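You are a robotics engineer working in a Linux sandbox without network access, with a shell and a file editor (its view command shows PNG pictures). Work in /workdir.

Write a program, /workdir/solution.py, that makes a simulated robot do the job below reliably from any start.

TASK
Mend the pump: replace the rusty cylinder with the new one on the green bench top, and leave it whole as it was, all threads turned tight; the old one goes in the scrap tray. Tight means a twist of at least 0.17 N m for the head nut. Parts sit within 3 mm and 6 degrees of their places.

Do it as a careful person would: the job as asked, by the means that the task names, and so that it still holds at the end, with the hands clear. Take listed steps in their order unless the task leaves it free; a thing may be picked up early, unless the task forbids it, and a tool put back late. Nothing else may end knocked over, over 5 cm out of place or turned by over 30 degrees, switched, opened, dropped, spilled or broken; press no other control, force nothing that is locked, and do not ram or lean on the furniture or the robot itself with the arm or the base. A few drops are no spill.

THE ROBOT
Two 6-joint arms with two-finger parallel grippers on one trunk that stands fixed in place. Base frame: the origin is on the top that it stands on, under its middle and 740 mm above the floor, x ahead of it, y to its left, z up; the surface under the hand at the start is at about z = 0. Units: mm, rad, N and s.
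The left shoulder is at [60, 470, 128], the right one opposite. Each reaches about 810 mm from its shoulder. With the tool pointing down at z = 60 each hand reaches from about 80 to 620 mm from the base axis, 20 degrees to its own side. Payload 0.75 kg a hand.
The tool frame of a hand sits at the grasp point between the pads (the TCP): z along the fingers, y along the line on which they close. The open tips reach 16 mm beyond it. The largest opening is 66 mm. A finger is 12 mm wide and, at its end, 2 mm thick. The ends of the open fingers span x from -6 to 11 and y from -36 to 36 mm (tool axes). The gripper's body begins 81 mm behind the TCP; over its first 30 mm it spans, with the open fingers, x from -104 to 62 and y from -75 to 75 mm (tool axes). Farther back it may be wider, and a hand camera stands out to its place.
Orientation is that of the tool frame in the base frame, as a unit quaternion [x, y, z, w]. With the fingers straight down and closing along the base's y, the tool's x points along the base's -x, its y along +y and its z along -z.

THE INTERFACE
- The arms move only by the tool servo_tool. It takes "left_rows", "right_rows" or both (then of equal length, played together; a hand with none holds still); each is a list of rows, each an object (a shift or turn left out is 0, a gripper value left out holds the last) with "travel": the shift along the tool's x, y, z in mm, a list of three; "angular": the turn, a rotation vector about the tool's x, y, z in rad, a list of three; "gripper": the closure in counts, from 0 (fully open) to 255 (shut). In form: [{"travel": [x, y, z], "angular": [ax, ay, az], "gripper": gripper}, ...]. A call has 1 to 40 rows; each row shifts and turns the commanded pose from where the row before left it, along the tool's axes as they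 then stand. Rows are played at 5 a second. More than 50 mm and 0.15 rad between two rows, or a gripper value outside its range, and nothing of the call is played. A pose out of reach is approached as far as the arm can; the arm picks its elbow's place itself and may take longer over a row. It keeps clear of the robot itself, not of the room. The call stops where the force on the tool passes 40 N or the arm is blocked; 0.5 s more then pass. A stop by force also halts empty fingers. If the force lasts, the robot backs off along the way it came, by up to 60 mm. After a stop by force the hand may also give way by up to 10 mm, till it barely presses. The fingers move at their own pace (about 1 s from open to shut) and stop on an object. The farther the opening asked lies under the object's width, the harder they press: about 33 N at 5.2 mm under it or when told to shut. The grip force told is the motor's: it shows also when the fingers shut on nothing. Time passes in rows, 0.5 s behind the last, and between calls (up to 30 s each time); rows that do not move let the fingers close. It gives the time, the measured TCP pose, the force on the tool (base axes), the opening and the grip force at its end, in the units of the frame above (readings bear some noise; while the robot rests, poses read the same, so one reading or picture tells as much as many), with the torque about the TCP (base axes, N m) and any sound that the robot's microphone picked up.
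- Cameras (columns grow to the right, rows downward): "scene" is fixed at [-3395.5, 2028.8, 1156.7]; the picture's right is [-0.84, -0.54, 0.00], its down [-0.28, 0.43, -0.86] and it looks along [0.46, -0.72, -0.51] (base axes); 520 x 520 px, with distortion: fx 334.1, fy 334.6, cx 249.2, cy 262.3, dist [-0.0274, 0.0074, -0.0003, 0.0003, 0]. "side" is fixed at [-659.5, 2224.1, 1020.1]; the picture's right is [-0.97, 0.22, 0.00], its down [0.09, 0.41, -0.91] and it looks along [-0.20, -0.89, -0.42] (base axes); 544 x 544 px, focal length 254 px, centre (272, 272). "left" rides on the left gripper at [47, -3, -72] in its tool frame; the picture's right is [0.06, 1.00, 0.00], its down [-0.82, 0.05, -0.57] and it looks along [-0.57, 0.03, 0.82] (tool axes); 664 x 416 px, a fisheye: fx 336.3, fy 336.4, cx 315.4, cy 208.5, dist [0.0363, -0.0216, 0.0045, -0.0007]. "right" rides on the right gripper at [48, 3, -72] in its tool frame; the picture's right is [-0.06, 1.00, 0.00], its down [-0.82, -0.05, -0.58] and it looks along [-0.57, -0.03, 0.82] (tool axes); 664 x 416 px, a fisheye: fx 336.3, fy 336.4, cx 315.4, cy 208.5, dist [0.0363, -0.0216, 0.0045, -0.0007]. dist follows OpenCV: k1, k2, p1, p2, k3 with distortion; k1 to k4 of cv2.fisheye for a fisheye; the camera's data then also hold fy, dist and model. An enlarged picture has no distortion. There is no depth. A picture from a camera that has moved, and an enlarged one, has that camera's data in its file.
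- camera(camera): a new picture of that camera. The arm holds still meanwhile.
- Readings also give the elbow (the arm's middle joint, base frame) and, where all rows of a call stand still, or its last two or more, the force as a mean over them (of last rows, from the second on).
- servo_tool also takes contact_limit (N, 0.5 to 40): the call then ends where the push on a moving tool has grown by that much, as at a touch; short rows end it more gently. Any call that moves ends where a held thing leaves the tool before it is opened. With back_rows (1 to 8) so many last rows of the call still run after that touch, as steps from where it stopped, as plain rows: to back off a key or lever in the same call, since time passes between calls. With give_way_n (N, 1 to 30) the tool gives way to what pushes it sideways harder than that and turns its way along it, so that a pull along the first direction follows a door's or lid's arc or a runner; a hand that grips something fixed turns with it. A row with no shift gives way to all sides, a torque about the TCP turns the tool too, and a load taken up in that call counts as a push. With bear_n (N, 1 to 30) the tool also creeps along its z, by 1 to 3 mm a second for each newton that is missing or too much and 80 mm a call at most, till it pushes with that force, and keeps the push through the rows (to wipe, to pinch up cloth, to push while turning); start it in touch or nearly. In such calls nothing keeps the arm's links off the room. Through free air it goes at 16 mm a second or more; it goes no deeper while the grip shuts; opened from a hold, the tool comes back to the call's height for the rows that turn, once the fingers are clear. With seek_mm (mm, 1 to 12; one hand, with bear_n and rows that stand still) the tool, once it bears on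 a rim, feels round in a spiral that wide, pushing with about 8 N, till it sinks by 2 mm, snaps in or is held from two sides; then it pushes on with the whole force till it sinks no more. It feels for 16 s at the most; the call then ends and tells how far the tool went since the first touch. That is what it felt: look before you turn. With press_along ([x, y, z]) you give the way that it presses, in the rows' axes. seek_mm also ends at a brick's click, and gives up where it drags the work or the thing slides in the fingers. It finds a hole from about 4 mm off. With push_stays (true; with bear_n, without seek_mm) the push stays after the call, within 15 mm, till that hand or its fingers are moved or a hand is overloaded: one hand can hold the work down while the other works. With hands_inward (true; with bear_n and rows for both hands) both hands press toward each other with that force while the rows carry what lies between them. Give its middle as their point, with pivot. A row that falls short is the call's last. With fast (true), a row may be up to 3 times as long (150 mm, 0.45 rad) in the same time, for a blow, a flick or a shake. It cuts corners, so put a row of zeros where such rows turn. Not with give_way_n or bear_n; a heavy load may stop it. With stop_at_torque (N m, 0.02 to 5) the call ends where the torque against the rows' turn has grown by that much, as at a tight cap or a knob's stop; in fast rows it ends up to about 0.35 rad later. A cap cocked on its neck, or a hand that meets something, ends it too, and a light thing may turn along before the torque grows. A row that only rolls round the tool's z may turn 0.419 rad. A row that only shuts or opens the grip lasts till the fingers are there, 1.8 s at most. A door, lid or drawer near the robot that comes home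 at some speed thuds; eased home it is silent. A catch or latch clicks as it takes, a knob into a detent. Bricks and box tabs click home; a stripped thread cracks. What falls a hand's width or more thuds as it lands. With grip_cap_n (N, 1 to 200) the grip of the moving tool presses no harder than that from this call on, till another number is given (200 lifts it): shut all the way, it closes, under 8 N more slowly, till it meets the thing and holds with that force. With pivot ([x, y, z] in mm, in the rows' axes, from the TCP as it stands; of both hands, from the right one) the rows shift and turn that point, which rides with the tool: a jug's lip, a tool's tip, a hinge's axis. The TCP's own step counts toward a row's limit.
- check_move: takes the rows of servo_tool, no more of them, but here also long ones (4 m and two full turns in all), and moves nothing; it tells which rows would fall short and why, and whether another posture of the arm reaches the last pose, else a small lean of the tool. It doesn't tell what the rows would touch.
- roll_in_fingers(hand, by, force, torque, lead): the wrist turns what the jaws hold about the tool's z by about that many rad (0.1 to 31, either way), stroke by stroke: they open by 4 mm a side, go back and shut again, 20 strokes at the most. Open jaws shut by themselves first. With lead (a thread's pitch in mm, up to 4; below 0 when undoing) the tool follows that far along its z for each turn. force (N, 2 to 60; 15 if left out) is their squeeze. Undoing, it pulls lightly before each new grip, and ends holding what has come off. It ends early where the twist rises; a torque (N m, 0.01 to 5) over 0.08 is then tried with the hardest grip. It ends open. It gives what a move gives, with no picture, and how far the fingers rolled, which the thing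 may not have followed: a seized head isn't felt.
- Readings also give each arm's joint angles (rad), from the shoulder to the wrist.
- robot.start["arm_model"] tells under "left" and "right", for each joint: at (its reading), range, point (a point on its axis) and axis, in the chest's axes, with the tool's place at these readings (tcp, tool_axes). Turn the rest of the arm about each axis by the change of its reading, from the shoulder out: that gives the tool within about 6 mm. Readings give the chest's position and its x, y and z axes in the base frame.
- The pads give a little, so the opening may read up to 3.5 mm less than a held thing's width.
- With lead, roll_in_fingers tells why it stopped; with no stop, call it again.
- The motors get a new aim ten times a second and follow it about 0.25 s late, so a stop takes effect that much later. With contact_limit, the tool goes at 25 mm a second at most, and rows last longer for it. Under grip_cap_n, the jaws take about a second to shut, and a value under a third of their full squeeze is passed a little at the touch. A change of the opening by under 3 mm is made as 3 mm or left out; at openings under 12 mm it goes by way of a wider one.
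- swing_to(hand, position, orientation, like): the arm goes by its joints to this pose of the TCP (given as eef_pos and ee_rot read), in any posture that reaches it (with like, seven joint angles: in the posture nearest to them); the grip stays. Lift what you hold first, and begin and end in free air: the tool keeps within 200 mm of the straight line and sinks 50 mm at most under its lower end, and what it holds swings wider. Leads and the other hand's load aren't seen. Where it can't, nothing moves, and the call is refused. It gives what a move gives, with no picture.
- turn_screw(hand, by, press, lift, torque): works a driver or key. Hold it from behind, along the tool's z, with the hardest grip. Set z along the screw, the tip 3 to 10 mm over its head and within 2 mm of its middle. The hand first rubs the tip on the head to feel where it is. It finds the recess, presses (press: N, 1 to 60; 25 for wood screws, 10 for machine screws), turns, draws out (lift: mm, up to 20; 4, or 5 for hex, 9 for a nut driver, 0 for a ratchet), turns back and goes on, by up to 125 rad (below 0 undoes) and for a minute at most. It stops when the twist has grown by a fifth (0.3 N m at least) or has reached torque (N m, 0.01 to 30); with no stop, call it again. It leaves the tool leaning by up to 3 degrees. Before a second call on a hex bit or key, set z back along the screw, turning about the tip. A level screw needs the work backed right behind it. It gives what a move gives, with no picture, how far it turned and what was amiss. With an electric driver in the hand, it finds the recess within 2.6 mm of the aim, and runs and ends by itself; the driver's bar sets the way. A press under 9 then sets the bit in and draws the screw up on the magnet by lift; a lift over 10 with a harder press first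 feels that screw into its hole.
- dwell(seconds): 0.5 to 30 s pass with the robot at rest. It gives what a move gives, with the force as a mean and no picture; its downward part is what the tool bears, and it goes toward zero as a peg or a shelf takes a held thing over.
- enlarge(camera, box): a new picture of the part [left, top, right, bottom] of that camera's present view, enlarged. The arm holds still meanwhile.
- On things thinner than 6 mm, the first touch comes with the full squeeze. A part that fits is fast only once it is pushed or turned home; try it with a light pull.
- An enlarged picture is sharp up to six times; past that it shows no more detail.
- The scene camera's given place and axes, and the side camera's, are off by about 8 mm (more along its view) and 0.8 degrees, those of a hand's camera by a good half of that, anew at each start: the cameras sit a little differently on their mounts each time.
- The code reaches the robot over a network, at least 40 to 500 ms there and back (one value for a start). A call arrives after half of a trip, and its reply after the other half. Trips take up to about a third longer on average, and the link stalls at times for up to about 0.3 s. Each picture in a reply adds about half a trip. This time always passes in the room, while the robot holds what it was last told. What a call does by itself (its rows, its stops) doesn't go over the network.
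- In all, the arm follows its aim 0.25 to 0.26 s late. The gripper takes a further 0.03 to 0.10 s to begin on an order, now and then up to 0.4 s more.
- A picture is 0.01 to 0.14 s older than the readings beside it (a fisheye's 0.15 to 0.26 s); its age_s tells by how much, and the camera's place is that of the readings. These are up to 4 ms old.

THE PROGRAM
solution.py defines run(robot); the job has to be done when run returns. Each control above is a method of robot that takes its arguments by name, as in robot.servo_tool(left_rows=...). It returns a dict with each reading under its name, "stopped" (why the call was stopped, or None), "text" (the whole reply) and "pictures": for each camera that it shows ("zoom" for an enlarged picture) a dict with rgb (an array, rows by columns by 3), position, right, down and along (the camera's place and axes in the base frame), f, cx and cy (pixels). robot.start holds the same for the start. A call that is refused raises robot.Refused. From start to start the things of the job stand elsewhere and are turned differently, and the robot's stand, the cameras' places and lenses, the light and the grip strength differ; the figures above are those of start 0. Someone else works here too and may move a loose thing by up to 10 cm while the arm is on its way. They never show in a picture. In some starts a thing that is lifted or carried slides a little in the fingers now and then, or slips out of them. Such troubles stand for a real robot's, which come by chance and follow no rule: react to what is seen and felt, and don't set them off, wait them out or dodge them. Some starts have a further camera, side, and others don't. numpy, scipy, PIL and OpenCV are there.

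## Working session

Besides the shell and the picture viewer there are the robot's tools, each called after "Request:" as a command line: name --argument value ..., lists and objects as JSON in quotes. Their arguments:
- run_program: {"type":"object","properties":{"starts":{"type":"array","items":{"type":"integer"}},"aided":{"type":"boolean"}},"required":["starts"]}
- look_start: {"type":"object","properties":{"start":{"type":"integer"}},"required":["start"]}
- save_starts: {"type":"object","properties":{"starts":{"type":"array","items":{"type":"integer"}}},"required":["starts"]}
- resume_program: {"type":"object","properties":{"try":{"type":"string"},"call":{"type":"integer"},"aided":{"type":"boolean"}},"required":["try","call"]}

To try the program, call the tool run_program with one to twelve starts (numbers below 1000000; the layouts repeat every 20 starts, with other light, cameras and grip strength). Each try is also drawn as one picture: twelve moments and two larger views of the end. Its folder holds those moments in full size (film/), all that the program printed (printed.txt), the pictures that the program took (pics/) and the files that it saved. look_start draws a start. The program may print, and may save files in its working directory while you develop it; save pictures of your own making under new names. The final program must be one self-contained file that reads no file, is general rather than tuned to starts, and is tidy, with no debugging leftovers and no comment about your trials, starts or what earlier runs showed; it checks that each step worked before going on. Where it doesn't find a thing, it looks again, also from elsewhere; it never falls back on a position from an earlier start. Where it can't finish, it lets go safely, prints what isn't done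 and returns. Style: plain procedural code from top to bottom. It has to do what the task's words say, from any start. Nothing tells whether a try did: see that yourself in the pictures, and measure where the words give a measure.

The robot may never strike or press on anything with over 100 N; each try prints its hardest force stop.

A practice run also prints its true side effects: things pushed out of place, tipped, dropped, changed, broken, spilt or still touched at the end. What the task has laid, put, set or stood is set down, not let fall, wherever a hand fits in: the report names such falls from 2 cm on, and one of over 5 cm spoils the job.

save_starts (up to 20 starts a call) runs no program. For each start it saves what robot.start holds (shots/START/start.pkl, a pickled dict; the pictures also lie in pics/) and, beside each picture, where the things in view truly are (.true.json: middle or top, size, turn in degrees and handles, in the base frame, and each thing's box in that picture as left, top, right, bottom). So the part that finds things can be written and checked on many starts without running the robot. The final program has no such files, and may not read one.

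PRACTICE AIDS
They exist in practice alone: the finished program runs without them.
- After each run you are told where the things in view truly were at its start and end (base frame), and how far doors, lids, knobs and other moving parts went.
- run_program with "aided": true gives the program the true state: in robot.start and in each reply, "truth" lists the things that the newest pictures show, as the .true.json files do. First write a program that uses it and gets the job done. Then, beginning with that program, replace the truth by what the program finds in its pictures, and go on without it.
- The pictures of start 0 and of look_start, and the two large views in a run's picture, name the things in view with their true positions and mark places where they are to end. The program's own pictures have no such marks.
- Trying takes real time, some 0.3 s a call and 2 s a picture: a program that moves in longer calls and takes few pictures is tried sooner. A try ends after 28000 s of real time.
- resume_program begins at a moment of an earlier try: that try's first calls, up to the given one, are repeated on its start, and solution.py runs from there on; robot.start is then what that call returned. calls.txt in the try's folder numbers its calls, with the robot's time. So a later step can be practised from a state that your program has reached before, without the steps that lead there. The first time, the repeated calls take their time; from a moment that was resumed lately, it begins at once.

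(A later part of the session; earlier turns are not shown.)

```bash
cd /workdir; cat src/d_arm.py src/f_survey.py
```

```text
# ---------------------------------------------------------------- the arms

JOINTS = [0, 1, 3, 4, 5, 6]
FRICTION = np.array([3, 17, 8, 3, 4.5, 4.5]) * 1e-3
CALIBRATION_DOUBT = np.array([300, 300, 2, 0.003, 0.003, 0.5, 1e-4, 0.04, 0.04, 0.05, 0.05, 0.05, 0.012, 0.012])


def new_arm(robot, name, scene, bench):
    """What is known of an arm: its chain, readings, aim, friction and calibration, and the world that it works in."""
    model, picture = robot.start["arm_model"][name], robot.start["pictures"][name]
    axes = np.array(model["axis"])[JOINTS]
    tool = pose_of(model["tcp"], Rotation.from_matrix(np.transpose(model["tool_axes"])).as_rotvec())
    chest = pose_of(robot.start["chest position"])
    view = Rotation.from_matrix(np.transpose([picture["right"], picture["down"], picture["along"]]))
    hand = pose_of(robot.start[name + "_eef_pos"], Rotation.from_quat(robot.start[name + "_ee_rot"]).as_rotvec())
    arm = {"robot": robot, "name": name, "side": 1 if name == "left" else -1, "tool": chest @ tool,
           "axes": axes / norm(axes, axis=1, keepdims=True), "points": carry(chest, np.array(model["point"])[JOINTS]),
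           "zero": np.array(model["at"])[JOINTS], "range": np.array(model["range"])[JOINTS],
           "mount": inv(hand) @ pose_of(picture["position"], view.as_rotvec()),
           "calibration": np.zeros(len(CALIBRATION_DOUBT)), "sightings": [], "local": None, "load": None,
           "friction": FRICTION.copy(), "aim doubt": np.full(6, 0.004), "scene": scene, "bench": bench}
    note_readings(arm, robot.start)
    arm["aim"] = arm["joints"]
    return arm


def note_readings(arm, reply):
    name = arm["name"]
    arm["joints"], arm["opening"] = np.array(reply[name + "_joint angles"])[JOINTS], reply[name + "_grip_width"]
    arm["reply"] = reply


def chain(arm, joints):
    """The tool's pose in the base frame, and each joint's axis and a point on it."""
    pose, axes, points = np.eye(4), np.empty((6, 3)), np.empty((6, 3))
    for k, (axis, point, angle) in enumerate(zip(arm["axes"], arm["points"], joints - arm["zero"])):
        axes[k], points[k] = pose[:3, :3] @ axis, carry(pose, point)
        turn = pose_of(turn=axis * angle)
        turn[:3, 3] = point - turn[:3, :3] @ point
        pose = pose @ turn
    return pose @ arm["tool"], axes, points


def jacobian(pose, axes, points):
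    return np.vstack([np.cross(axes, pose[:3, 3] - points).T, axes.T])


def solve_chain(arm, pose, joints):
    for _ in range(40):
        links = chain(arm, joints)
        miss = gap(links[0], pose)
        if norm(miss[:3]) < 0.01 and norm(miss[3:]) < 1e-4:
            return joints
        change = np.linalg.solve(jacobian(*links), miss)
        joints = joints + change / max(1, np.abs(change).max() / 0.3)
    return None


def joint_errors(arm, joints, calibration):
    """By how much the joints truly differ from their readings: an offset each, and sag at shoulder and elbow."""
    points = chain(arm, joints)[2][:, :2]
    levers = np.array([norm(points[4] - points[1]) / 400 - 1, norm(points[4] - points[2]) / 290 - 1])
    return calibration[6:12] + np.r_[0, calibration[12:] * levers, 0, 0, 0]


def true_joints(arm, joints):
    errors = joint_errors(arm, joints, arm["calibration"])
    if arm["local"]:
        seen_at, rest = arm["local"]
        errors = errors + rest * np.exp(-np.sum((joints - seen_at)[:5] ** 2) / 0.4 ** 2)
    return joints + errors


def tool_pose(arm):
    return nudge(arm["calibration"][:6]) @ chain(arm, true_joints(arm, arm["joints"]))[0]


def joints_for(arm, pose, near):
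    """The readings at which the tool truly has this pose, or None if it is out of reach."""
    true = solve_chain(arm, inv(nudge(arm["calibration"][:6])) @ pose, true_joints(arm, near))
    if true is None:
        return None
    joints = true = (true + np.pi) % (2 * np.pi) - np.pi
    for _ in range(3):
        joints = joints + true - true_joints(arm, joints)
    low = np.minimum(arm["range"][:, 0] + 0.03, arm["joints"] - 0.002)
    high = np.maximum(arm["range"][:, 1] - 0.03, arm["joints"] + 0.002)
    return joints if ((joints > low) & (joints < high)).all() else None


def calibrate(arm, pose):
    """Take in that the tool has been seen at this pose."""
    arm["sightings"].append((arm["joints"], pose))
    if len(arm["sightings"]) > 24:
        joints = np.array([joints for joints, _ in arm["sightings"]])
        nearest = (norm(joints[:, None] - joints, axis=2) + np.tri(len(joints)) * 9).min(1)
        del arm["sightings"][nearest.argmin()]
    scale = np.array([1, 1, 1, 300, 300, 300]) / 0.7
    for _ in range(3):
        calibration = arm["calibration"]
        base = nudge(calibration[:6])
        rows, misses = [np.diag(1 / CALIBRATION_DOUBT)], [-calibration / CALIBRATION_DOUBT]
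        for joints, seen in arm["sightings"]:
            errors = joint_errors(arm, joints, calibration)
            tool, axes, points = chain(arm, joints + errors)
            tool = base @ tool
            by_joint = jacobian(tool, axes @ base[:3, :3].T, carry(base, points))
            by_turn = jacobian(tool, np.eye(3), base[:3, 3])
            levers = joint_errors(arm, joints, np.r_[np.zeros(12), 1, 1])[1:3]
            miss = gap(tool, seen) * scale
            trust = (1 + (norm(miss) / 4) ** 2) ** -0.5 if len(arm["sightings"]) > 6 else 1
            rows.append(np.c_[np.eye(6, 3), by_turn, by_joint, by_joint[:, 1:3] * levers] * scale[:, None] * trust)
            misses.append(miss * trust)
        arm["calibration"] = calibration + np.linalg.lstsq(np.vstack(rows), np.concatenate(misses))[0]
    expected = arm["joints"] + joint_errors(arm, arm["joints"], arm["calibration"])
    true = solve_chain(arm, inv(nudge(arm["calibration"][:6])) @ pose, expected)
    arm["local"] = None if true is None else (arm["joints"], true - expected)


def send(arm, rows, **options):
    """Play rows; a stop, or a load that has left the fingers, is a setback."""
    for first in range(0, len(rows), 40):
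        reply = arm["robot"].servo_tool(**{arm["name"] + "_rows": rows[first:first + 40]}, **options)
        note_readings(arm, reply)
        stop = reply["stopped"] or ("out of reach" in reply["text"] and "a pose is out of reach")
        if stop:
            arm["aim"], arm["aim doubt"] = arm["joints"], 2 * FRICTION
        load = arm["load"]
        if load and ("left the tool" in str(stop) or arm["opening"] < arm["held at"] / 2):
            arm["load"], load["pose"] = None, tool_pose(arm) @ arm["grip"]
            lose(load)
            raise Setback(f"the {load['kind']} slipped out of the fingers")
        if stop:
            raise Setback(stop)


def rows_through(arm, aims, most=(49, 0.148)):
    """Rows that take the arm from its present aim through these joint aims."""
    rows, poses = [], [chain(arm, aim)[0] for aim in [arm["aim"], *aims]]
    for start, end in zip(poses, poses[1:]):
        step = gap(start, end)
        parts = int(max(norm(step[:3]) / most[0], norm(step[3:]) / most[1])) + 1
        for part in range(parts):
            back = stepped(start, step * part / parts)[:3, :3].T
            rows.append({"travel": list(back @ step[:3] / parts), "angular": list(back @ step[3:] / parts)})
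    return rows


def joint_path(arm, poses, pace, start=None):
    """Joint readings along straight lines through the poses, or None if a part of them is out of reach."""
    path = [arm["joints"] if start is None else start]
    here = nudge(arm["calibration"][:6]) @ chain(arm, true_joints(arm, path[0]))[0]
    for pose in poses:
        step = gap(here, pose)
        count = int(max(norm(step[:3]) / pace, norm(step[3:]) / min(0.13, pace / 150))) + 1
        for part in range(1, count + 1):
            path.append(joints_for(arm, stepped(here, step * part / count), path[-1]))
            if path[-1] is None or np.abs(path[-1] - path[-2]).max() > 0.5:
                return None
        here = pose
    return path


def follow(arm, path, free=True, opening=None):
    """Run along a joint path, leading each joint by its friction, and let the joints rest at its end."""
    at, way, aims = path[0], np.zeros(6), []
    for joints in path[1:]:
        moving = np.abs(joints - at) > 0.0006
        way = np.where(moving, np.sign(joints - at), way)
        if not aims:
            aims.append(at + way * arm["friction"])
        at = np.where(moving, joints, at)
        aims.append(at + way * arm["friction"])
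    rows = rows_through(arm, [*aims, aims[-1], at])
    if opening is not None:
        rows[0]["gripper"] = counts(opening)
    arm["aim"] = at
    send(arm, rows)
    if free:
        learn_friction(arm, way, arm["joints"] - at, np.abs(at - path[0]))


def learn_friction(arm, way, overshoot, distance):
    """Share a free move's error between the aim, which is not read back, and the joints' friction."""
    stuck = (np.abs(overshoot + way * distance) < 0.0012) & (distance < 0.004)
    way = way * ~stuck
    doubt = arm["aim doubt"] ** 2 + (0.01 * norm(distance[:3])) ** 2 + 0.0008 ** 2
    gain = np.abs(way) * doubt / (doubt + (0.001 + 0.1 * FRICTION) ** 2)
    arm["aim"] = arm["aim"] + gain * overshoot
    arm["aim doubt"] = np.sqrt(doubt * (1 - gain))
    arm["friction"] = np.clip(arm["friction"] - 0.3 * (1 - gain) * way * overshoot, FRICTION / 3, FRICTION * 2)


def move(arm, *poses, pace=30, free=True, opening=None):
    path = joint_path(arm, poses, pace)
    if path is None:
        raise Setback(f"the {arm['name']} hand cannot reach {poses[-1][:3, 3].round()}")
    follow(arm, path, free, opening)


def settle(arm, pose, within=0.6):
    for _ in range(3):
        miss = gap(tool_pose(arm), pose)
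        if norm(miss[:2]) < within and abs(miss[2]) < 1.5 * within and norm(miss[3:]) < 0.008:
            break
        move(arm, pose, pace=5)


def counts(opening):
    return float(np.clip(255 * (1 - opening / 66), 0, 255))


def set_fingers(arm, opening):
    send(arm, [{"gripper": counts(opening)}, {}])


# ---------------------------------------------------------------- the bench

CELL = 5
CELLS = np.stack(np.meshgrid(span(380, CELL) + 60, span(680, CELL), 0, indexing="ij"), -1)[:, :, 0]
HAND_BODY = np.array([(0, -45, -100, 36), (0, 45, -100, 36), (45, 0, -82, 20), (-78, 0, -110, 32), (-40, 0, -125, 32),
                      (0, 0, -150, 42), (0, 0, -205, 45)])


def colours(picture, points):
    """The colours at which points show; black where they do not."""
    pixels = project(picture, carry(inv(picture["eye"]), points))
    seen = in_view(picture, pixels)
    column, row = np.moveaxis(np.rint(pixels * seen[..., None]).astype(int), -1, 0)
    seen = seen & (picture["open"][row, column] > 0)
    return cv2.medianBlur(picture["rgb"], 5)[row, column] * seen[..., None].astype(float)


def map_bench(bench, scene, pictures):
    """Note for each cell the distance to whatever is neither the bare green top nor a known thing."""
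    known = bench.setdefault("known", np.zeros(CELLS.shape[:2], bool))
    for picture in pictures:
        red, green, blue = np.moveaxis(colours(picture, CELLS), -1, 0)
        known |= (green > 1.15 * red + 4) & (green > 1.03 * blue) & (green > 25)
    for shape in present(scene):
        known |= gap_to(shape, CELLS + (0, 0, 2)) < 22
    whole = cv2.morphologyEx(known.astype(np.uint8), cv2.MORPH_CLOSE, np.ones((7, 7)))
    bench["free"] = cv2.distanceTransform(np.pad(whole, 1), cv2.DIST_L2, 5)[1:-1, 1:-1] * CELL


def room_at(arm, points, *but):
    """How far points are from all things; what is unknown counts as tall."""
    free = arm["bench"]["free"]
    cells = np.rint((points[..., :2] - CELLS[0, 0, :2]) / CELL).astype(int).clip(0, np.subtract(free.shape, 1))
    gaps = [gap_to(shape, points) for shape in present(arm["scene"], *but)]
    return np.min([free[cells[..., 0], cells[..., 1]], *gaps], 0)


def hand_balls(opening):
    """The hand as balls in the tool's axes: middles and radii."""
    tip = np.array([(x, y, TIP, 0) for x in (-1.2, 3.7, 8.7) for y in (0, 2.5)])
    root = np.array([(x, y, -45, 0) for x in (-24, 0, 22) for y in (6, 30)])
    finger = np.vstack([*np.linspace(tip, root, 7), (0, 24, -62, 26)]) + (0, opening / 2, 0, 0)
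    return np.vstack([finger, finger * (1, -1, 1, 1), HAND_BODY])


def room_for(arm, balls, poses, *but):
    """How much room balls that ride with the tool have at each of its poses."""
    return (room_at(arm, carry(np.array(poses), balls[:, :3]), *but) - balls[:, 3]).min(1)


def see_tray(scene, picture):
    """Look for the red tray; gives whether all of it is in the picture."""
    red, green, blue = np.moveaxis(colours(picture, CELLS + (0, 0, 18)), -1, 0)
    mask = ((red > 1.7 * green + 20) & (red > 1.7 * blue + 20)).astype(np.uint8)
    for contour in cv2.findContours(mask, cv2.RETR_EXTERNAL, cv2.CHAIN_APPROX_NONE)[0]:
        points = CELLS[contour[:, 0, 1], contour[:, 0, 0], :2].astype(np.float32)
        middle, size, angle = cv2.minAreaRect(points)
        if 105 < max(size) < 145 and 85 < min(size) < 125 and cv2.contourArea(points) > 0.8 * size[0] * size[1]:
            scene["tray"] = tray_shape(upright((*middle, 0), np.radians(angle + 90 * (size[1] > size[0]))))
            say("tray", np.round(middle), np.round(size), round(angle))  # DEV
            if spot([picture], scene, scene["tray"]):
                return True
            del scene["tray"]
    return False


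def see_standing(scene, picture, shape, middle=(60, 0), reach=(330, 520)):
    """Search a part of the bench for a part that stands upright."""
    steps = grid(middle[0] + span(reach[0], 3), middle[1] + span(reach[1], 3), 0, 0, 0, 0)
    steps = steps[colours(picture, steps[:, :3] + shape["edges"][:, :3].mean(0)).any(1)]
    others = present(scene, shape)
    best = None
    for step in likely_steps(picture, shape["edges"][::1 + len(shape["edges"]) // 50], np.eye(4), steps, 6):
        guess = {**shape, "pose": nudge(step)}
        found = fit([picture], [guess], others, guess["pose"], [3, 3, 2, 0.004, 0.004, 0.05])
        pose = found["motion"] @ guess["pose"]
        apart = min(gap_to(other, pose[None, :3, 3] + (0, 0, 5)) for other in others) > 22
        whole = found["count"] > 0.5 * len(shape["edges"])
        if apart and whole and found["share"] > 0.6 and (best is None or found["count"] > best[0]["count"]):
            best = found, pose
    if best:
        shape["pose"] = best[1]
        trace("seen", DEV["arm"], picture, f"{best[0]['share']:.2f} {best[0]['count']} {shape['kind']} {best[1][:3, 3].round(1)}", [shape])  # DEV
    return best is not None


def rustiness(scene, pictures, side):
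    """How much redder than green the wall of a head's cylinder shows."""
    wall = post(0, side * HEAD_Y, 27.8, range(CYLINDER_Z + 6, PLATE_Z - 8, 4))
    seen = np.vstack([colours(picture, wall[~hidden(wall, picture["eye"][:3, 3], present(scene))])
                      for picture in pictures])
    seen = seen[seen.any(1)]
    return np.median((seen[:, 0] - seen[:, 1]) / seen.sum(1))


# ---------------------------------------------------------------- getting about

def from_base(arm, pose):
    return nudge(arm["calibration"][:6]) @ pose


def outwards(arm, places):
    """The level way from the shoulder to places."""
    return (places - carry(from_base(arm, np.eye(4)), arm["points"][0])) * (1, 1, 0)


def from_shoulder(arm, places):
    return norm(outwards(arm, places), axis=-1)


def heading(arm, pose):
    """The yaw of a pose, counted without a jump through all that the wrist can turn to."""
    return (yaw_of(pose) + arm["side"] + np.pi) % (2 * np.pi) - np.pi - arm["side"]


def between(arm, start, end):
    """Evenly spaced poses from one pose to another, turning the way that the wrist can."""
    yaws = heading(arm, start), heading(arm, end)
    first, last = (stepped(pose, np.eye(6)[5] * -yaw) for pose, yaw in zip((start, end), yaws))
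    step = gap(first, last)
    count = int(max(norm(step[:3]) / 30, norm(step[3:]) / 0.12, abs(yaws[1] - yaws[0]) / 0.12)) + 1
    return [stepped(stepped(first, step * share), np.eye(6)[5] * np.interp(share, (0, 1), yaws))
            for share in np.linspace(0, 1, count + 1)]


def balls_with(shape, grip, opening):
    """The hand with a part in it."""
    return np.vstack([hand_balls(opening), np.pad(carry(grip, shape["corners"]), ((0, 0), (0, 1)))])


def raised(arm, pose, height):
    """A pose lifted to a height; far out the tool gets so high only if it leans."""
    if height <= pose[2, 3]:
        return pose
    pose = shifted(pose, z=height - pose[2, 3])
    axis = np.cross(outwards(arm, pose[:3, 3]), (0, 0, 1))
    for lean in (0, 0.15, 0.3, 0.45):
        leaned = stepped(pose, np.r_[0, 0, 0, lean * axis / norm(axis)])
        if joints_for(arm, shifted(leaned, z=15), arm["zero"]) is not None:
            return leaned
    return pose


def route(arm, start, end, balls, *but):
    """Poses that lead up, across and down again, no higher than things are in the way."""
    if norm(end[:2, 3] - start[:2, 3]) < 20 and norm(gap(start, end)[3:]) < 0.2:
        return [end]
    for height in range(110, 300, 15):
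        across = between(arm, raised(arm, start, height), raised(arm, end, height))
        if room_for(arm, balls, across, *but).min() > 17:
            break
    return [*across, end]


def reachable(arm, poses):
    """Whether the hand gets through the poses, with its forearm off the things and clear of the robot itself."""
    path = joint_path(arm, poses, 45)
    if path is None:
        return False
    elbow, _, wrist = carry(from_base(arm, np.eye(4)), chain(arm, path[-1])[2][2:5])
    if min(gap_to(shape, np.linspace(elbow, wrist, 8)).min() for shape in present(arm["scene"])) < 45:
        return False
    rows = rows_through(arm, path[::-(len(path) // 12 + 1)][::-1], most=(1e3, 9))
    return "fall short" not in arm["robot"].check_move(**{arm["name"] + "_rows": rows})["text"]


def travel(arm, pose, pace=35, opening=None):
    balls = balls_with(arm["load"], arm["grip"], arm["opening"]) if arm["load"] else hand_balls(66)
    move(arm, *route(arm, tool_pose(arm), pose, balls), pace=pace, opening=opening)


def stand_by(arm):
    """Take the hand up and out to its own side."""
    pose = from_base(arm, hand_at((230, arm["side"] * 340, 320), -arm["side"] * 0.6))
    if norm(gap(tool_pose(arm), pose)[:3]) > 25:
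        travel(arm, pose, pace=45)


def survey(arm):
    """Learn where the camera sits on the hand and the hand against the pump, and picture this side of the bench."""
    side = arm["side"]
    mounted = find_mount(arm, arm["robot"].start["pictures"][arm["name"]])
    for x, y, yaw in ((150, 190, 1.57), (170, 130, 1.2), (220, 200, 1.57), (130, 90, 0)):
        move(arm, hand_at((x, side * y, 325), -side * yaw), pace=45)
        picture = snapshot(arm)
        mounted = mounted or find_mount(arm, picture)
        place_eye(arm, picture)
        if mounted and find_pump(arm, picture):
            break
    else:
        raise Trouble(f"the {arm['name']} hand does not find the pump")
    pictures = []
    for x, y, z, yaw in ((0, 170, 290, 1.57), (-10, 130, 290, 0.8), (-25, 110, 300, 0)):
        move(arm, hand_at((x, side * y, z), -side * yaw), pace=45)
        pictures.append(look(arm, wide=True))
    for x, y, yaw in ((60, 250, 0), (220, 200, 0), (230, 340, 0.6)):
        move(arm, from_base(arm, hand_at((x, side * y, 320), -side * yaw)), pace=45)
        pictures.append(look(arm))
    return pictures


def look_around(arm, point, distance, count):
    """Pictures of a point from sides that lie as far apart as the hand's reach allows."""
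    stand_by(arm["other"])
    aim = pose_of(-carry(arm["mount"], np.array([0, -0.22, 1]) * distance))
    poses = np.vstack([pose_of(point) @ ROUND[::2] @ hand_at((0, 0, 0), 0, lean) @ aim for lean in (-0.15, 0.1, 0.4)])
    poses = poses[room_for(arm, hand_balls(66), poses) > 25]
    eyes = (poses @ arm["mount"])[:, :3, 3]
    blind = np.array([hidden(point[None], eye, present(arm["scene"]))[0] for eye in eyes])
    apart = 400 - 0.1 * norm(poses[:, :3, 3] - tool_pose(arm)[:3, 3], axis=1)
    pictures = []
    while len(pictures) < count and (apart > 30).any():
        index = np.where(apart > 30, apart * (1 - 0.7 * blind), 0).argmax()
        apart[index] = 0
        if reachable(arm, route(arm, tool_pose(arm), poses[index], hand_balls(66))):
            travel(arm, poses[index], pace=45, opening=66)
            pictures.append(look(arm))
            apart = np.minimum(apart, norm(eyes - eyes[index], axis=1))
    return pictures
```

```bash
cd /workdir; cat src/g_handle.py; cat src/y_dev.py
```

```text
# ---------------------------------------------------------------- handling parts

PAD_X = 3.5


def pinch(shape, lean=0):
    """The tool's usual pose on a part, in the part's axes; a nut lies on the axis of the wrist."""
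    return hand_at((0, 0, shape["pinch"]), 0, lean) @ pose_of((0 if shape["kind"] == "nut" else -PAD_X, 0, -TIP))


def ajar(width):
    return min(width + 22, 66)


def backed(tool, distance):
    return tool @ pose_of((0, 0, -distance))


def with_load(arm, pose):
    return pose @ inv(arm["grip"])


def unsettle(arm):
    arm["aim doubt"] = np.maximum(arm["aim doubt"], 0.008)


def approach(arm, shape, hold):
    """The way from where the hand is to a hold on a part."""
    tool = shape["pose"] @ hold
    return [*route(arm, tool_pose(arm), backed(tool, 80), hand_balls(66)), tool]


def close_in(arm, shape, hold, width):
    """Bring the open fingers round a part, looking on the way whether it is still there."""
    stand_by(arm["other"])
    for distance, pace in ((80, 35), (28, 14)):
        travel(arm, backed(shape["pose"] @ hold, distance), pace, ajar(width))
        look(arm) if shape["state"] == "fixed" else confirm(arm, shape)
    target = shape["pose"] @ hold
    move(arm, backed(target, 24), backed(target, 4), pace=8)
    settle(arm, backed(target, 4))
    move(arm, target, pace=3, free=target[2, 3] > 50)
    say("close in", shape["kind"], mm(gap(target, tool_pose(arm))))  # DEV


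def grab(arm, shape, width):
    """Shut the fingers on a part, and see that they stop at its width."""
    set_fingers(arm, 0)
    say("grab", shape["kind"], arm["opening"])  # DEV
    if abs(arm["opening"] - width) > (1.3 if shape["kind"] == "gasket" else 2.8):
        set_fingers(arm, ajar(width))
        lose(shape)
        raise Setback(f"the {shape['kind']} is not gripped")
    grip = inv(tool_pose(arm)) @ shape["pose"]
    grip[1, 3] -= middle_of(shape, grip)[1]
    arm["load"], arm["grip"], arm["held at"], shape["state"] = shape, grip, arm["opening"], "held"
    unsettle(arm)


def lift_off(arm):
    """Raise the held part straight up until it is clear of the studs or the bench."""
    tool, bottom = tool_pose(arm), lowest(arm["load"], tool_pose(arm) @ arm["grip"])
    move(arm, shifted(tool, z=6), pace=2.5)
    move(arm, shifted(tool, z=max(STUD_TOP + 12 - bottom, 12) if bottom > CYLINDER_Z - 10 else 30), pace=6)
    check_grip(arm)


def pick_up(arm, shape, hold, width=None):
    close_in(arm, shape, hold, width or shape["width"])
    grab(arm, shape, width or shape["width"])
    lift_off(arm)


def press_to(arm, pose, beyond, pace=2.5):
    """Lower the load to a pose and aim a little beyond; gives by how much it stays short."""
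    target = with_load(arm, pose)
    move(arm, shifted(target, z=-beyond), pace=pace, free=False)
    say("   press", mm(gap(target, tool_pose(arm))), slack(arm))  # DEV
    return (tool_pose(arm) @ arm["grip"])[2, 3] - pose[2, 3]


def let_go(arm):
    """Stop pressing and open the fingers."""
    move(arm, tool_pose(arm), free=False)
    load, arm["load"] = arm["load"], None
    load["pose"], load["state"] = tool_pose(arm) @ arm["grip"], "loose"
    set_fingers(arm, arm["opening"] + 16)
    unsettle(arm)


def draw_back(arm, distance=70):
    move(arm, backed(tool_pose(arm), 30), backed(tool_pose(arm), distance), pace=12)


def free_places(arm, shape, hold, lying=np.eye(4), user=None):
    """Poses on the bench for a part that is to lie so, the best first: near, with room, and in the user's reach."""
    lying = shifted(lying, *-middle_of(shape, lying)[:2], -lowest(shape, lying))
    radius = norm(carry(lying, shape["corners"])[:, :2], axis=1).max()
    places = CELLS[::3, ::3].reshape(-1, 3)
    places = places[(np.abs(from_shoulder(user or arm, places) - 380) < 160) & (from_shoulder(arm, places) < 600)]
    room = room_at(arm, places + (0, 0, 5), shape) - radius
    places, room = places[room > 22], room[room > 22]
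    start = shape["pose"] @ hold
    below = np.min([gap_to(other, np.linspace(start[:3, 3] * (1, 1, 0), places, 6) + (0, 0, 3)).min(0)
                    for other in present(arm["scene"], shape, arm["scene"]["body"])], 0)
    costs = norm((places - start[:3, 3])[:, :2], axis=1) + 0.7 * (radius + 15 - below).clip(0)
    options = []
    for turn in ROUND[::2]:
        poses = np.tile(turn @ lying, (len(places), 1, 1))
        poses[:, :3, 3] += places
        least = np.minimum(room, room_for(arm, hand_balls(66), poses @ hold, shape))
        swing = abs(heading(arm, poses[0] @ hold) - heading(arm, start)) if len(poses) else 0
        options += zip((costs - 8 * least.clip(max=35) + 15 * swing)[least > 12], poses[least > 12])
    return [pose for _, pose in sorted(options, key=lambda option: option[0])]


def deliverable(arm, shape, hold, pose):
    """Whether the hand can carry a part from where it is to a pose."""
    start, end = shifted(shape["pose"] @ hold, z=30), pose @ hold
    if joints_for(arm, end, arm["joints"]) is None:
        return False
    way = route(arm, start, shifted(end, z=35), balls_with(shape, inv(hold), 66), shape)
    return reachable(arm, [*route(arm, tool_pose(arm), start, hand_balls(66)), *way, end])


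def free_place(arm, shape, hold):
    for pose in free_places(arm, shape, hold)[:300]:
        if deliverable(arm, shape, hold, pose):
            return pose
    raise Trouble(f"there is no free place for the {shape['kind']}")


def set_down(arm, pose):
    """Lower the held part from above a pose until it rests there, and leave it."""
    load = arm["load"]
    check_grip(arm)
    move(arm, with_load(arm, shifted(pose, z=7)), pace=6)
    for depth in (2, 5, 8, 12):
        if press_to(arm, pose, depth) + depth > 1.5:
            break
    let_go(arm)
    draw_back(arm)
    confirm(arm, load)


def bring_over(arm, pose, height=35):
    travel(arm, with_load(arm, shifted(pose, z=height)), pace=25)


def put_on(arm, seat, entry, beyond=3, watch=None):
    """Lower the held part onto its seat; its origin is at the height entry when it meets what guides it."""
    load, above = arm["load"], shifted(seat, z=entry - seat[2, 3])
    for _ in range(4):
        for height in (20, 5):
            move(arm, with_load(arm, shifted(above, z=height)), pace=6)
            check_grip(arm, watch and watch())
        settle(arm, with_load(arm, shifted(above, z=4)), 0.4)
        say("  above", mm(gap(with_load(arm, shifted(above, z=4)), tool_pose(arm))))  # DEV
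        press_to(arm, shifted(above, z=-4), 1, pace=1.5)
        check_grip(arm, watch and watch())
        if load["pose"][2, 3] < entry - 1.5 and tilt_of(load["pose"]) < 0.04:
            for push in (beyond, beyond + 5):
                if press_to(arm, seat, push, pace=3) < 2.5:
                    return
        move(arm, shifted(tool_pose(arm), z=max(entry + 8 - (tool_pose(arm) @ arm["grip"])[2, 3], 5)), pace=5)
    raise Setback(f"the {load['kind']} does not go on")


def seated(shape):
    """Whether a part sits in its place on the pump."""
    miss = shape["pose"][:3, 3] - shape["seat"][:3, 3]
    turned = abs(np.sin(yaw_of(shape["pose"]) - yaw_of(shape["seat"]))) > 0.07 and len(shape["twins"]) < len(ROUND)
    return shape["state"] != "lost" and norm(miss) < 3 and tilt_of(shape["pose"]) < 0.06 and not turned


def leave_seated(arm):
    """Let go of a part on its seat, and look that it stays there."""
    load = arm["load"]
    let_go(arm)
    draw_back(arm)
    load["pose"] = upright(load["seat"][:3, 3], yaw_of(load["pose"]))
    confirm(arm, load)
    truth(LAST[0], load)  # DEV
    if not seated(load):
        raise Setback(f"the {load['kind']} does not sit right")


def face(arm, shape, lean=0):
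    """Of an upright part's like poses take one in which the hand gets at it; gives whether there is one."""
    poses, hold, balls = shape["pose"] @ shape["twins"], pinch(shape, lean), hand_balls(ajar(shape["width"]))
    rooms = np.min([room_for(arm, balls, backed(poses @ hold, distance), shape) for distance in (0, 25, 50)], 0)
    for index in np.argsort(-shape["twins"][:, 0, 0] - rooms.clip(max=12)):
        if tilt_of(poses[index]) < 0.12 and rooms[index] > 2:
            if reachable(arm, approach(arm, {**shape, "pose": poses[index]}, hold)):
                shape["pose"] = poses[index]
                return True
    return False


# ---------------------------------------------------------------- dev harness
import pickle, time, copy, traceback
np.set_printoptions(suppress=True, precision=2, linewidth=200)
LOG = []
LAST = [None]
DEV = {"calls": 0, "pics": 0, "clock": 0, "fuse": None, "out": []}


def mm(step):
    return f"{np.round(step[:3], 1)} {np.degrees(step[3:]).round(1)}"


def say(*a):
    DEV["out"].append(f"[{DEV['calls']} p{DEV['pics']}] " + " ".join(str(x) for x in a))


def light(v):
    return {k: x for k, x in v.items() if k not in ("rider", "bare")}


def trace(kind, arm, picture, text, extra=()):
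    if kind != "locate" or float(text.split()[0]) < 0.7 or DEV.get("loud"):
        say("  ", kind, arm["name"], text)
    LOG.append({"kind": kind, "hand": arm["name"], "pic": picture.get("id"), "call": DEV["calls"], "text": text,
                "eye": picture["eye"].copy(), "mount": arm["mount"], "opening": arm["opening"], "joints": arm["joints"],
                "cam": {k: v for k, v in picture.items() if k in ("f", "fy", "cx", "cy", "dist", "model")},
                "scene": {k: light(v) for k, v in arm["scene"].items() if v["state"] in ("fixed", "loose")},
                "held": [light(v) for v in picture["hand"]],
                "extra": [light(v) for v in extra], "truth": picture.get("truth")})


class Spy:
    def __init__(self, robot):
        self.robot, self.start, self.Refused = robot, robot.start, robot.Refused

    def __getattr__(self, name):
        def call(**k):
            dropped = None
            for arm in DEV.get("arms", []):
                key = arm["name"] + "_rows"
                if name == "servo_tool" and key in k and arm["load"] and DEV["fuse"] is not None:
                    for i, row in enumerate(k[key]):
                        DEV["fuse"] -= norm(row.get("travel", [0, 0, 0]))
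                        if DEV["fuse"] < 0:
                            k[key] = k[key][:i] + [{**row, "gripper": counts(arm["opening"] + 12)}] + k[key][i + 1:i + 3]
                            DEV["fuse"], dropped = None, key
                            break
            r = getattr(self.robot, name)(**k)
            DEV["calls"] += 1
            if dropped:
                r["stopped"] = "DEV DROP: the held thing left the tool"
            for c in r["pictures"].values():
                DEV["pics"] += 1
                c["id"] = DEV["pics"]
                c["truth"] = r.get("truth")
                LAST[0] = c
            DEV["clock"] = r.get("clock", DEV["clock"])
            odd = [l for l in r["text"].split("\n") if not l.startswith(("clock", "left_", "right_", "chest", "stops so far", "left joints", "right joints", "truth", "every row"))]
            if name not in ("camera", "enlarge") and (odd or r["stopped"]):
                say("  !", name, r["stopped"] or "", [o for o in odd if o != r["stopped"]])
            LOG.append({"kind": "call", "name": name, "call": DEV["calls"], "args": k,
                        "reply": {a: b for a, b in r.items() if a not in ("pictures", "text", "truth")}})
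            return r
        return call


def dump(path, state):
    with open(path, "wb") as f:
        p = pickle.Pickler(f)
        p.persistent_id = lambda o: "ROBOT" if isinstance(o, Spy) else None
        p.dump((state, DEV.get("origin")))


def checkpoint(name, state):
    dump(f"ck_{name}.pkl", state)
    say("CHECKPOINT", name)


def restore(path, robot):
    with open(path, "rb") as f:
        p = pickle.Unpickler(f)
        p.persistent_load = lambda i: robot
        state, DEV["origin"] = p.load()
        return state


ALIAS = {"nut": ["head nut"], "gasket": ["head gasket", "head cover"], "cover": ["head cover"], "plate": ["valve plate", "outlet valve"],
         "valve": ["outlet valve"], "pipe": ["copper pipe"], "cylinder": ["cylinder", "rusty cylinder"], "tray": ["scrap tray"]}


def set_origin(arm):
    o = -arm["calibration"][:2]
    DEV["origin"] = np.array([round((o[0] - 25) / 50) * 50 + 25, round((o[1] - 30) / 50) * 50 + 30, 0])
    say("origin", DEV["origin"], o)


def true_things(picture, kind):
    t = picture.get("truth") or []
    if isinstance(t, dict):
        t = t.get("things", [])
    o = DEV.get("origin", np.zeros(3))
    t = [{**x, "centre": np.subtract(x["centre"], o)} for x in t if x["name"] in ALIAS[kind]]
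    return [x for x in t if abs(x["centre"][1] + 95) > 2 or kind == "pipe" or x["centre"][2] < 120 or x["tilt"] > 3]


def truth(picture, shape):
    t = true_things(picture, shape["kind"])
    if t:
        say("   truth", "; ".join(f"{x['name']} {x['centre'].astype(int)} {x['yaw']:.0f}/{x['tilt']}" for x in t))


def slack(arm):
    return f"F {arm['reply'][arm['name'] + '_ft_force']} slack {((arm['aim'] - arm['joints']) * 1000).round().astype(int)} open {arm['opening']}"


def run(robot):
    try:
        main(Spy(robot))
    except BaseException as e:
        say(traceback.format_exc())
        print("EXC", repr(e)[:100])
    LOG.append({"kind": "end", "pics": DEV["pics"]})
    pickle.dump(LOG, open("log.pkl", "wb"))
    open("dev.txt", "w").write("\n".join(DEV["out"]) + "\n")
```

```bash
cd /workdir; cat src/h_steps.py; cat dev/full.py; cat dev/drops2.py
```

```text
# ---------------------------------------------------------------- nuts

STROKE = 3.8


def rolls(angle):
    """Rows that turn the wrist alone, anticlockwise seen from above."""
    count = int(abs(angle) / 0.41) + 1
    return [{"angular": [0, 0, -angle / count]}] * count


def turn_wrist(arm, rows, **options):
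    """Play rows that only roll and grip."""
    arm["aim"] = arm["aim"] - np.eye(6)[5] * sum(row["angular"][2] for row in rows if "angular" in row)
    send(arm, rows, **options)


def rolls_to(arm, yaw):
    return rolls(yaw - heading(arm, tool_pose(arm)))


def first_yaw(arm):
    """Where an undoing stroke begins; the strokes keep the hand's bracket away from the trunk."""
    return -STROKE / 2 - 0.37 * arm["side"]


def on_stud(arm, nut, height):
    """A nut's pose so high over its seat, turned so that the camera sees the pump."""
    return upright(nut["seat"][:3, 3] + (0, 0, height), -arm["side"] * np.pi / 2)


def centre_on(arm, nut):
    """Set the open fingers round a nut on its stud."""
    target = nut["pose"] @ pinch(nut)
    turn_wrist(arm, rolls_to(arm, heading(arm, target)))
    move(arm, target, pace=5)
    truth(look(arm), nut)  # DEV look(arm)
    settle(arm, target)


def unscrew(arm, nut):
    """Turn a nut off its stud, and end holding it above."""
    nut["pose"], nut["state"], nut["tight"] = upright(nut["pose"][:3, 3], first_yaw(arm)), "fixed", False
    close_in(arm, nut, pinch(nut), nut["width"])
    nut["state"], loose = "loose", counts(nut["width"] + 10)
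    for strokes in (11, 3, 3):
        for _ in range(strokes):
            turn_wrist(arm, [{"gripper": 255}, *rolls(STROKE), {}, {"gripper": loose}, *rolls(-STROKE)])
        nut["pose"] = on_stud(arm, nut, THREAD)
        centre_on(arm, nut)
        grab(arm, nut, nut["width"])
        held = tool_pose(arm)
        move(arm, shifted(held, z=5), pace=2, free=False)
        say("  pull", mm(gap(held, tool_pose(arm))), slack(arm))  # DEV
        if tool_pose(arm)[2, 3] > held[2, 3] + 2.5:
            nut["screwed"] = False
            lift_off(arm)
            return
        let_go(arm)
        move(arm, on_stud(arm, nut, THREAD / 2) @ pinch(nut), pace=5)
        turn_wrist(arm, rolls_to(arm, first_yaw(arm)))
    raise Setback("a nut does not come off")


def start_nut(arm, nut):
    """Set the held nut on its stud and run it down to about a turn above its seat."""
    bring_over(arm, on_stud(arm, nut, STUD_TOP - NUT_Z), 20)
    put_on(arm, on_stud(arm, nut, THREAD), STUD_TOP, 1)
    let_go(arm)
    nut["screwed"], nut["twists"], loose = True, [], counts(nut["width"] + 10)
    for stroke in range(10):
        if stroke % 3 == 0:
            nut["pose"] = on_stud(arm, nut, THREAD - PITCH * (stroke + 0.5) * STROKE / (2 * np.pi))
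            centre_on(arm, nut)
        if stroke < 9:
            turn_wrist(arm, [*rolls_to(arm, first_yaw(arm) + STROKE), {"gripper": 255}])
            turn_wrist(arm, [*rolls(-STROKE), {}, {"gripper": loose}], stop_at_torque=0.2)


def twist(arm):
    """The torque with which the work resists a clockwise turn of the wrist."""
    name, reply = arm["name"], arm["reply"]
    return -Rotation.from_quat(reply[name + "_ee_rot"]).as_matrix()[:, 2] @ reply[name + "_ft_torque"]


def tighten(arm, nut, goal):
    """Turn a nut on in small steps until the twist is so much over that of free running, and look that it is down."""
    twists, rise, snug = nut["twists"], 0, bool(nut["twists"])
    for _ in range(5):
        turn_wrist(arm, rolls_to(arm, first_yaw(arm) + STROKE))
        set_fingers(arm, 0)
        while rise < goal and heading(arm, tool_pose(arm)) > first_yaw(arm):
            turn_wrist(arm, rolls(-0.1 if snug or rise > 0.07 else -0.3))
            twists.append(twist(arm))
            rise = np.mean(twists[-2:]) - min(np.median(twists[:9]), 0.1)
        say("tighten", np.round(twists, 2), arm["opening"])  # DEV
        set_fingers(arm, nut["width"] + 16)
        if rise >= goal:
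            draw_back(arm, 45)
            nut["pose"] = on_stud(arm, nut, 0)
            if spot([look(arm)], arm["scene"], nut) and seated(nut):
                return
            break
    nut["pose"] = on_stud(arm, nut, 0)
    raise Setback("a nut does not draw down")


# ---------------------------------------------------------------- the steps

PIPE_LEAN = 0.25


def fetch(arm, shape):
    """Pick a part up by its usual hold."""
    if shape.get("screwed"):
        return unscrew(arm, shape)
    if shape["state"] != "fixed" and not face(arm, shape):
        raise Trouble("cannot face")
    pick_up(arm, shape, pinch(shape))


def on_pump(shape):
    return shape["state"] != "riding" and carry(shape["pose"], shape["corners"])[:, 2].max() > CYLINDER_Z


def put_aside(arm, shape):
    if shape.get("screwed"):
        shape["pose"] = on_stud(arm, shape, 0)
    place = free_place(arm, shape, pinch(shape))
    fetch(arm, shape)
    bring_over(arm, place)
    set_down(arm, place)


def park_pipe(near, far):
    """Pull the pipe out of both ports and hang it across the nuts of the good head."""
    pipe, side = far["scene"]["pipe"], far["side"]
    pipe["pose"] = upright((0, 0, PIPE_Z), -side * np.pi / 2)
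    pick_up(far, pipe, pinch(pipe, PIPE_LEAN))
    move(far, shifted(tool_pose(far), y=side * 50, z=10))
    rest = upright((0, side * HEAD_Y, NUT_Z + NUT_H + 5))
    bring_over(far, rest, 12)
    set_down(far, rest)


def strip_head(near, far):
    """Put the parts above the rusty cylinder on the bench."""
    scene, side = near["scene"], near["side"]
    for name in (("nut", side, -1), ("nut", side, 1), *((kind, side) for kind in ("cover", "gasket", "valve", "plate"))):
        if on_pump(scene[name]):
            put_aside(near, scene[name])


def scrap_cylinder(near, far):
    """Take the rusty cylinder off its piston and stand it in the tray."""
    old, tray = near["scene"]["cylinder", near["side"]], near["scene"]["tray"]
    poses = upright(tray["pose"][:3, 3] + (0, 0, 4)) @ ROUND
    rooms = room_for(near, hand_balls(66), poses @ pinch(old), old)
    order = np.argsort([abs(heading(near, pose)) - room for pose, room in zip(poses, rooms.clip(max=20))])
    place = next((pose for pose in poses[order] if deliverable(near, old, pinch(old), pose)), None)
    if place is None:
        raise Trouble("the tray is out of reach")
    fetch(near, old)
    bring_over(near, place, 90)
    confirm(near, tray)
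    set_down(near, upright(tray["pose"][:3, 3] + (0, 0, 4), yaw_of(place)))


def cylinder_way(arm, seat):
    """A cylinder comes down beside the studs and passes between them, with the fingers above their tops."""
    beside = shifted(seat, y=arm["side"] * 75)
    return [shifted(beside, z=STUD_TOP + 20 - CYLINDER_Z), shifted(beside, z=68), shifted(seat, z=68)]


def plan_cylinder(arms, new):
    """Choose the hand, its lean and its yaws with which the new cylinder gets from the bench onto the piston."""
    options = []
    for arm in arms:
        for lean in (0, 0.2, 0.35, 0.5, 0.6):
            hold = pinch(new, lean)
            seat = upright(new["seat"][:3, 3], -arm["side"] * 0.6 * (lean > 0))
            way = [pose @ hold for pose in (*cylinder_way(arm, seat), seat)]
            if any(joints_for(arm, pose, arm["joints"]) is None for pose in way):
                continue
            poses = upright(new["pose"][:3, 3]) @ ROUND
            rooms = room_for(arm, hand_balls(66), poses @ hold, new)
            for index in np.argsort([5 * abs(heading(arm, pose) + arm["side"]) for pose in poses] - rooms.clip(max=35)):
                start = shifted(poses[index] @ hold, z=30)
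                if rooms[index] > 0 and joints_for(arm, start, arm["joints"]) is not None and reachable(arm, [
                        *approach(arm, {**new, "pose": poses[index]}, hold),
                        *route(arm, start, way[0], balls_with(new, inv(hold), 66), new), *way[1:]]):
                    options.append((min(rooms[index], 20) - 30 * lean + 5 * (arm is arms[0]), arm, hold, poses[index], seat))
                    say("  option", arm["name"], lean, round(rooms[index]), round(np.degrees(yaw_of(poses[index]))))  # DEV
                    break
    return max(options, key=lambda option: option[0])[1:] if options else None


def fit_cylinder(near, far):
    new = near["scene"]["new"]
    arm, hold, new["pose"], seat = plan_cylinder((near, far), new)
    pick_up(arm, new, hold)
    first, *way = cylinder_way(arm, seat)
    bring_over(arm, first, 0)
    for pose in way:
        check_grip(arm)
        move(arm, with_load(arm, pose), pace=12)
    put_on(arm, seat, PISTON_TOP - 1)
    leave_seated(arm)
    move(arm, shifted(tool_pose(arm), y=arm["side"] * 50, z=60))


def build_head(near, far):
    """Put the valve plate, the valve, the gasket and the cover back."""
    for kind, entry in (("plate", STUD_TOP - 1), ("valve", PLATE_Z + 4), ("gasket", STUD_TOP - 1), ("cover", STUD_TOP - 5)):
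        shape = near["scene"][kind, near["side"]]
        if shape["state"] != "riding" and not seated(shape):
            fetch(near, shape)
            bring_over(near, upright((*shape["seat"][:2, 3], entry)), 20)
            put_on(near, shape["seat"], entry)
            leave_seated(near)
        if kind in ("cover", "gasket") and shape["state"] == "loose":
            shape["state"] = "fixed"


def fit_nuts(near, far):
    """Bring both nuts down on the cover before either is made tight."""
    nuts = [near["scene"]["nut", near["side"], end] for end in (-1, 1)]
    for nut, goal in zip(nuts, (0.08, 0.24)):
        if nut.get("twist", 0) < goal:
            fetch(near, nut)
            start_nut(near, nut)
            tighten(near, nut, goal)
            nut["twist"] = goal
    close_in(near, nuts[0], pinch(nuts[0]), nuts[0]["width"])
    tighten(near, nuts[0], 0.24)


def watch_pipe(arm):
    """Two pictures of the ports from either side of the pump."""
    side, pictures = arm["side"], []
    views = [hand_at((-90, side * 200, 300), -side * 1.15, 0.55), hand_at((110, side * 200, 300), -side * 2.1, 0.5)]
    for view in sorted(views, key=lambda view: norm(gap(tool_pose(arm), view)[:3])):
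        if norm(gap(tool_pose(arm), view)[:3]) > 20:
            move(arm, *between(arm, tool_pose(arm), view), pace=45)
        pictures.append(look(arm))
    return pictures


def fit_pipe(near, far):
    """One hand brings the pipe over the ports while the other watches its legs."""
    scene, side = far["scene"], far["side"]
    pipe = scene["pipe"]
    ports = np.array([scene["gasket", end]["pose"][:2, 3] for end in (side, -side)])
    seat = upright((*ports.mean(0), PIPE_Z), np.arctan2(*(ports[1] - ports[0])[::-1]))
    face(far, pipe, PIPE_LEAN)
    pick_up(far, pipe, pinch(pipe, PIPE_LEAN))
    high = shifted(seat, z=STUD_TOP + 22 + LEG - PIPE_Z)
    bring_over(far, shifted(high, y=side * 50), 0)
    move(far, with_load(far, high))
    put_on(far, seat, PORT_TOP + LEG, 12, lambda: watch_pipe(near))
    let_go(far)
    draw_back(far)
    pipe["pose"] = seat
    if not (spot(watch_pipe(near), scene, pipe) and seated(pipe)):
        lose(pipe)
        raise Setback("the pipe does not sit right")


def start_job(robot):
    scene, bench = whole_pump(), {}
    arms = [new_arm(robot, name, scene, bench) for name in ("left", "right")]
    DEV["arms"] = arms  # DEV
    map_bench(bench, {}, [])
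    for arm, other in zip(arms, arms[::-1]):
        arm["other"] = other
        stand_by(arm)
    pictures = [picture for arm in arms for picture in survey(arm)]
    set_origin(arms[0])  # DEV
    side = max((-1, 1), key=lambda side: rustiness(scene, pictures, side))
    new = cylinder_shape(scene["cylinder", side]["seat"])
    if not any(see_tray(scene, picture) for picture in pictures):
        raise Trouble("the tray is not found")
    if not any(see_standing(scene, picture, new) for picture in pictures[::-1]):
        raise Trouble("the new cylinder is not found")
    scene["new"] = new
    map_bench(bench, scene, pictures)
    return arms[::side]


def record_drop(arms, shape, n):
    scene = arms[0]["scene"]
    for arm in arms:
        if tool_pose(arm)[2, 3] < 270:
            move(arm, shifted(tool_pose(arm), z=min(60, 280 - tool_pose(arm)[2, 3])), opening=66)
        stand_by(arm)
    point = shape["pose"][:3, 3] * (1, 1, 0) + (0, 0, 30)
    arm = min(arms, key=lambda arm: from_shoulder(arm, point))
    pictures = look_around(arm, point, 400, 5)
    seen = {x["name"] + str(x["centre"][:2] // 8): x for p in pictures for x in true_things(p, shape["kind"])}
    say("FELL", "; ".join(f"{x['name']} {x['centre'].astype(int)} {x['yaw']:.0f}/{x['tilt']}" for x in seen.values()))
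    known = [middle_of(s) for s in present(scene) if "middle" in s and s["kind"] in (shape["kind"],)]
    new = [x for x in seen.values() if all(norm(x["centre"] - k) > 9 for k in known)]
    groups = {"far": [p["id"] for p in pictures], "shape": light(shape), "truth": new, "call": DEV["calls"]}
    for k, x in enumerate(new):
        if k and norm(x["centre"] - new[0]["centre"]) < 30:
            continue
        arm = min(arms, key=lambda arm: from_shoulder(arm, x["centre"]))
        groups[f"near{k}"] = [p["id"] for p in look_around(arm, x["centre"].astype(float), 230, 3)]
    LOG.append({"kind": "drop", **groups})
    say("GROUPS", {k: v for k, v in groups.items() if k.startswith(("far", "near"))})


def main(robot):
    arms = near, far = start_job(robot)
    checkpoint("survey", arms)
    for step in (park_pipe, strip_head, scrap_cylinder, fit_cylinder, build_head, fit_nuts, fit_pipe):
        try:
            step(near, far)
        except Setback as s:
            say("SETBACK", step.__name__, s)
            print("SETBACK", step.__name__, s)
            checkpoint("setback", arms)
            for shape in near["scene"].values():
                if shape["state"] == "lost" and shape["kind"] not in ("valve", "cover"):
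                    record_drop(arms, shape, 0)
            return
        checkpoint(step.__name__, arms)
    for arm in arms:
        stand_by(arm)
    print("done")
def record_drop(arms, shape, n):
    scene = arms[0]["scene"]
    for arm in arms:
        if tool_pose(arm)[2, 3] < 270:
            move(arm, shifted(tool_pose(arm), z=min(60, 280 - tool_pose(arm)[2, 3])), opening=66)
        stand_by(arm)
    point = shape["pose"][:3, 3] * (1, 1, 0) + (0, 0, 30)
    arm = min(arms, key=lambda arm: from_shoulder(arm, point))
    pictures = look_around(arm, point, 400, 5)
    seen = {x["name"] + str(x["centre"][:2] // 8): x for p in pictures for x in true_things(p, shape["kind"])}
    say("FELL", "; ".join(f"{x['name']} {x['centre'].astype(int)} {x['yaw']:.0f}/{x['tilt']}" for x in seen.values()))
    known = [middle_of(s) for s in present(scene) if "middle" in s and s["kind"] in (shape["kind"],)]
    new = [x for x in seen.values() if all(norm(x["centre"] - k) > 9 for k in known)]
    new = [x for x in new if not any(norm(x["centre"] - k) < 4 for k in DEV.setdefault("fallen", []))]
    DEV["fallen"] += [x["centre"] for x in new]
    groups = {"far": [p["id"] for p in pictures], "shape": light(shape), "truth": new, "call": DEV["calls"]}
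    for k, x in enumerate(new):
        if k and norm(x["centre"] - new[0]["centre"]) < 30:
            continue
        arm = min(arms, key=lambda arm: from_shoulder(arm, x["centre"]))
        groups[f"near{k}"] = [p["id"] for p in look_around(arm, x["centre"].astype(float), 230, 3)]
        if groups[f"near{k}"] and (x["name"] != "head gasket"):
            pic = LAST[0]
            u, v = project(pic, carry(inv(pic["eye"]), x["centre"].astype(float)))
            h = 30 if x["name"] == "outlet valve" else 80
            if h < u < 663 - h and h < v < 415 - h:
                z = arm["robot"].enlarge(camera=arm["name"], box=[int(u - h), int(v - h), int(u + h), int(v + h)])
                groups[f"zoom{k}"] = z["pictures"]["zoom"]["id"]
    LOG.append({"kind": "drop", **groups})
    say("GROUPS", {k: v for k, v in groups.items() if k.startswith(("far", "near", "zoom"))})


def main(robot):
    arms = near, far = start_job(robot)
    checkpoint("survey", arms)
    scene, side = near["scene"], near["side"]
    rng = np.random.default_rng(int(abs(robot.start["left_eef_pos"][0]) * 10 + abs(robot.start["right_eef_pos"][1]) * 1000))
    for step in (park_pipe, strip_head):
        step(near, far)
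    checkpoint("strip_head", arms)
    for n, shape in enumerate((scene["new"], scene["plate", side], scene["gasket", side], scene["cylinder", side])):
        arm = min(arms, key=lambda arm: from_shoulder(arm, shape["pose"][:3, 3]))
        try:
            fetch(arm, shape)
            for _ in range(200):
                place = np.array([rng.uniform(20, 170), arm["side"] * rng.uniform(90, 330), rng.uniform(150, 260)])
                pose = hand_at(place, rng.uniform(-2, 1) * arm["side"], rng.uniform(-0.5, 1.0)) @ pose_of(turn=(rng.uniform(-.6, .6), 0, 0))
                balls = balls_with(shape, arm["grip"], 66)
                if room_for(arm, balls, [pose]).min() > 20 and room_at(arm, place[None] * (1, 1, 0))[0] > 35 and all(norm((place - k)[:2]) > 70 for k in DEV.get("fallen", [])) and reachable(arm, route(arm, tool_pose(arm), pose, balls)):
                    break
            travel(arm, pose, 25)
            DEV["fuse"] = 0.01
            move(arm, shifted(pose, z=10))
        except Trouble as s:
            say("SETBACK", s)
        DEV["fuse"] = None
        if shape["state"] == "lost":
            checkpoint(f"fell{n}", arms)
            record_drop(arms, shape, n)
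```

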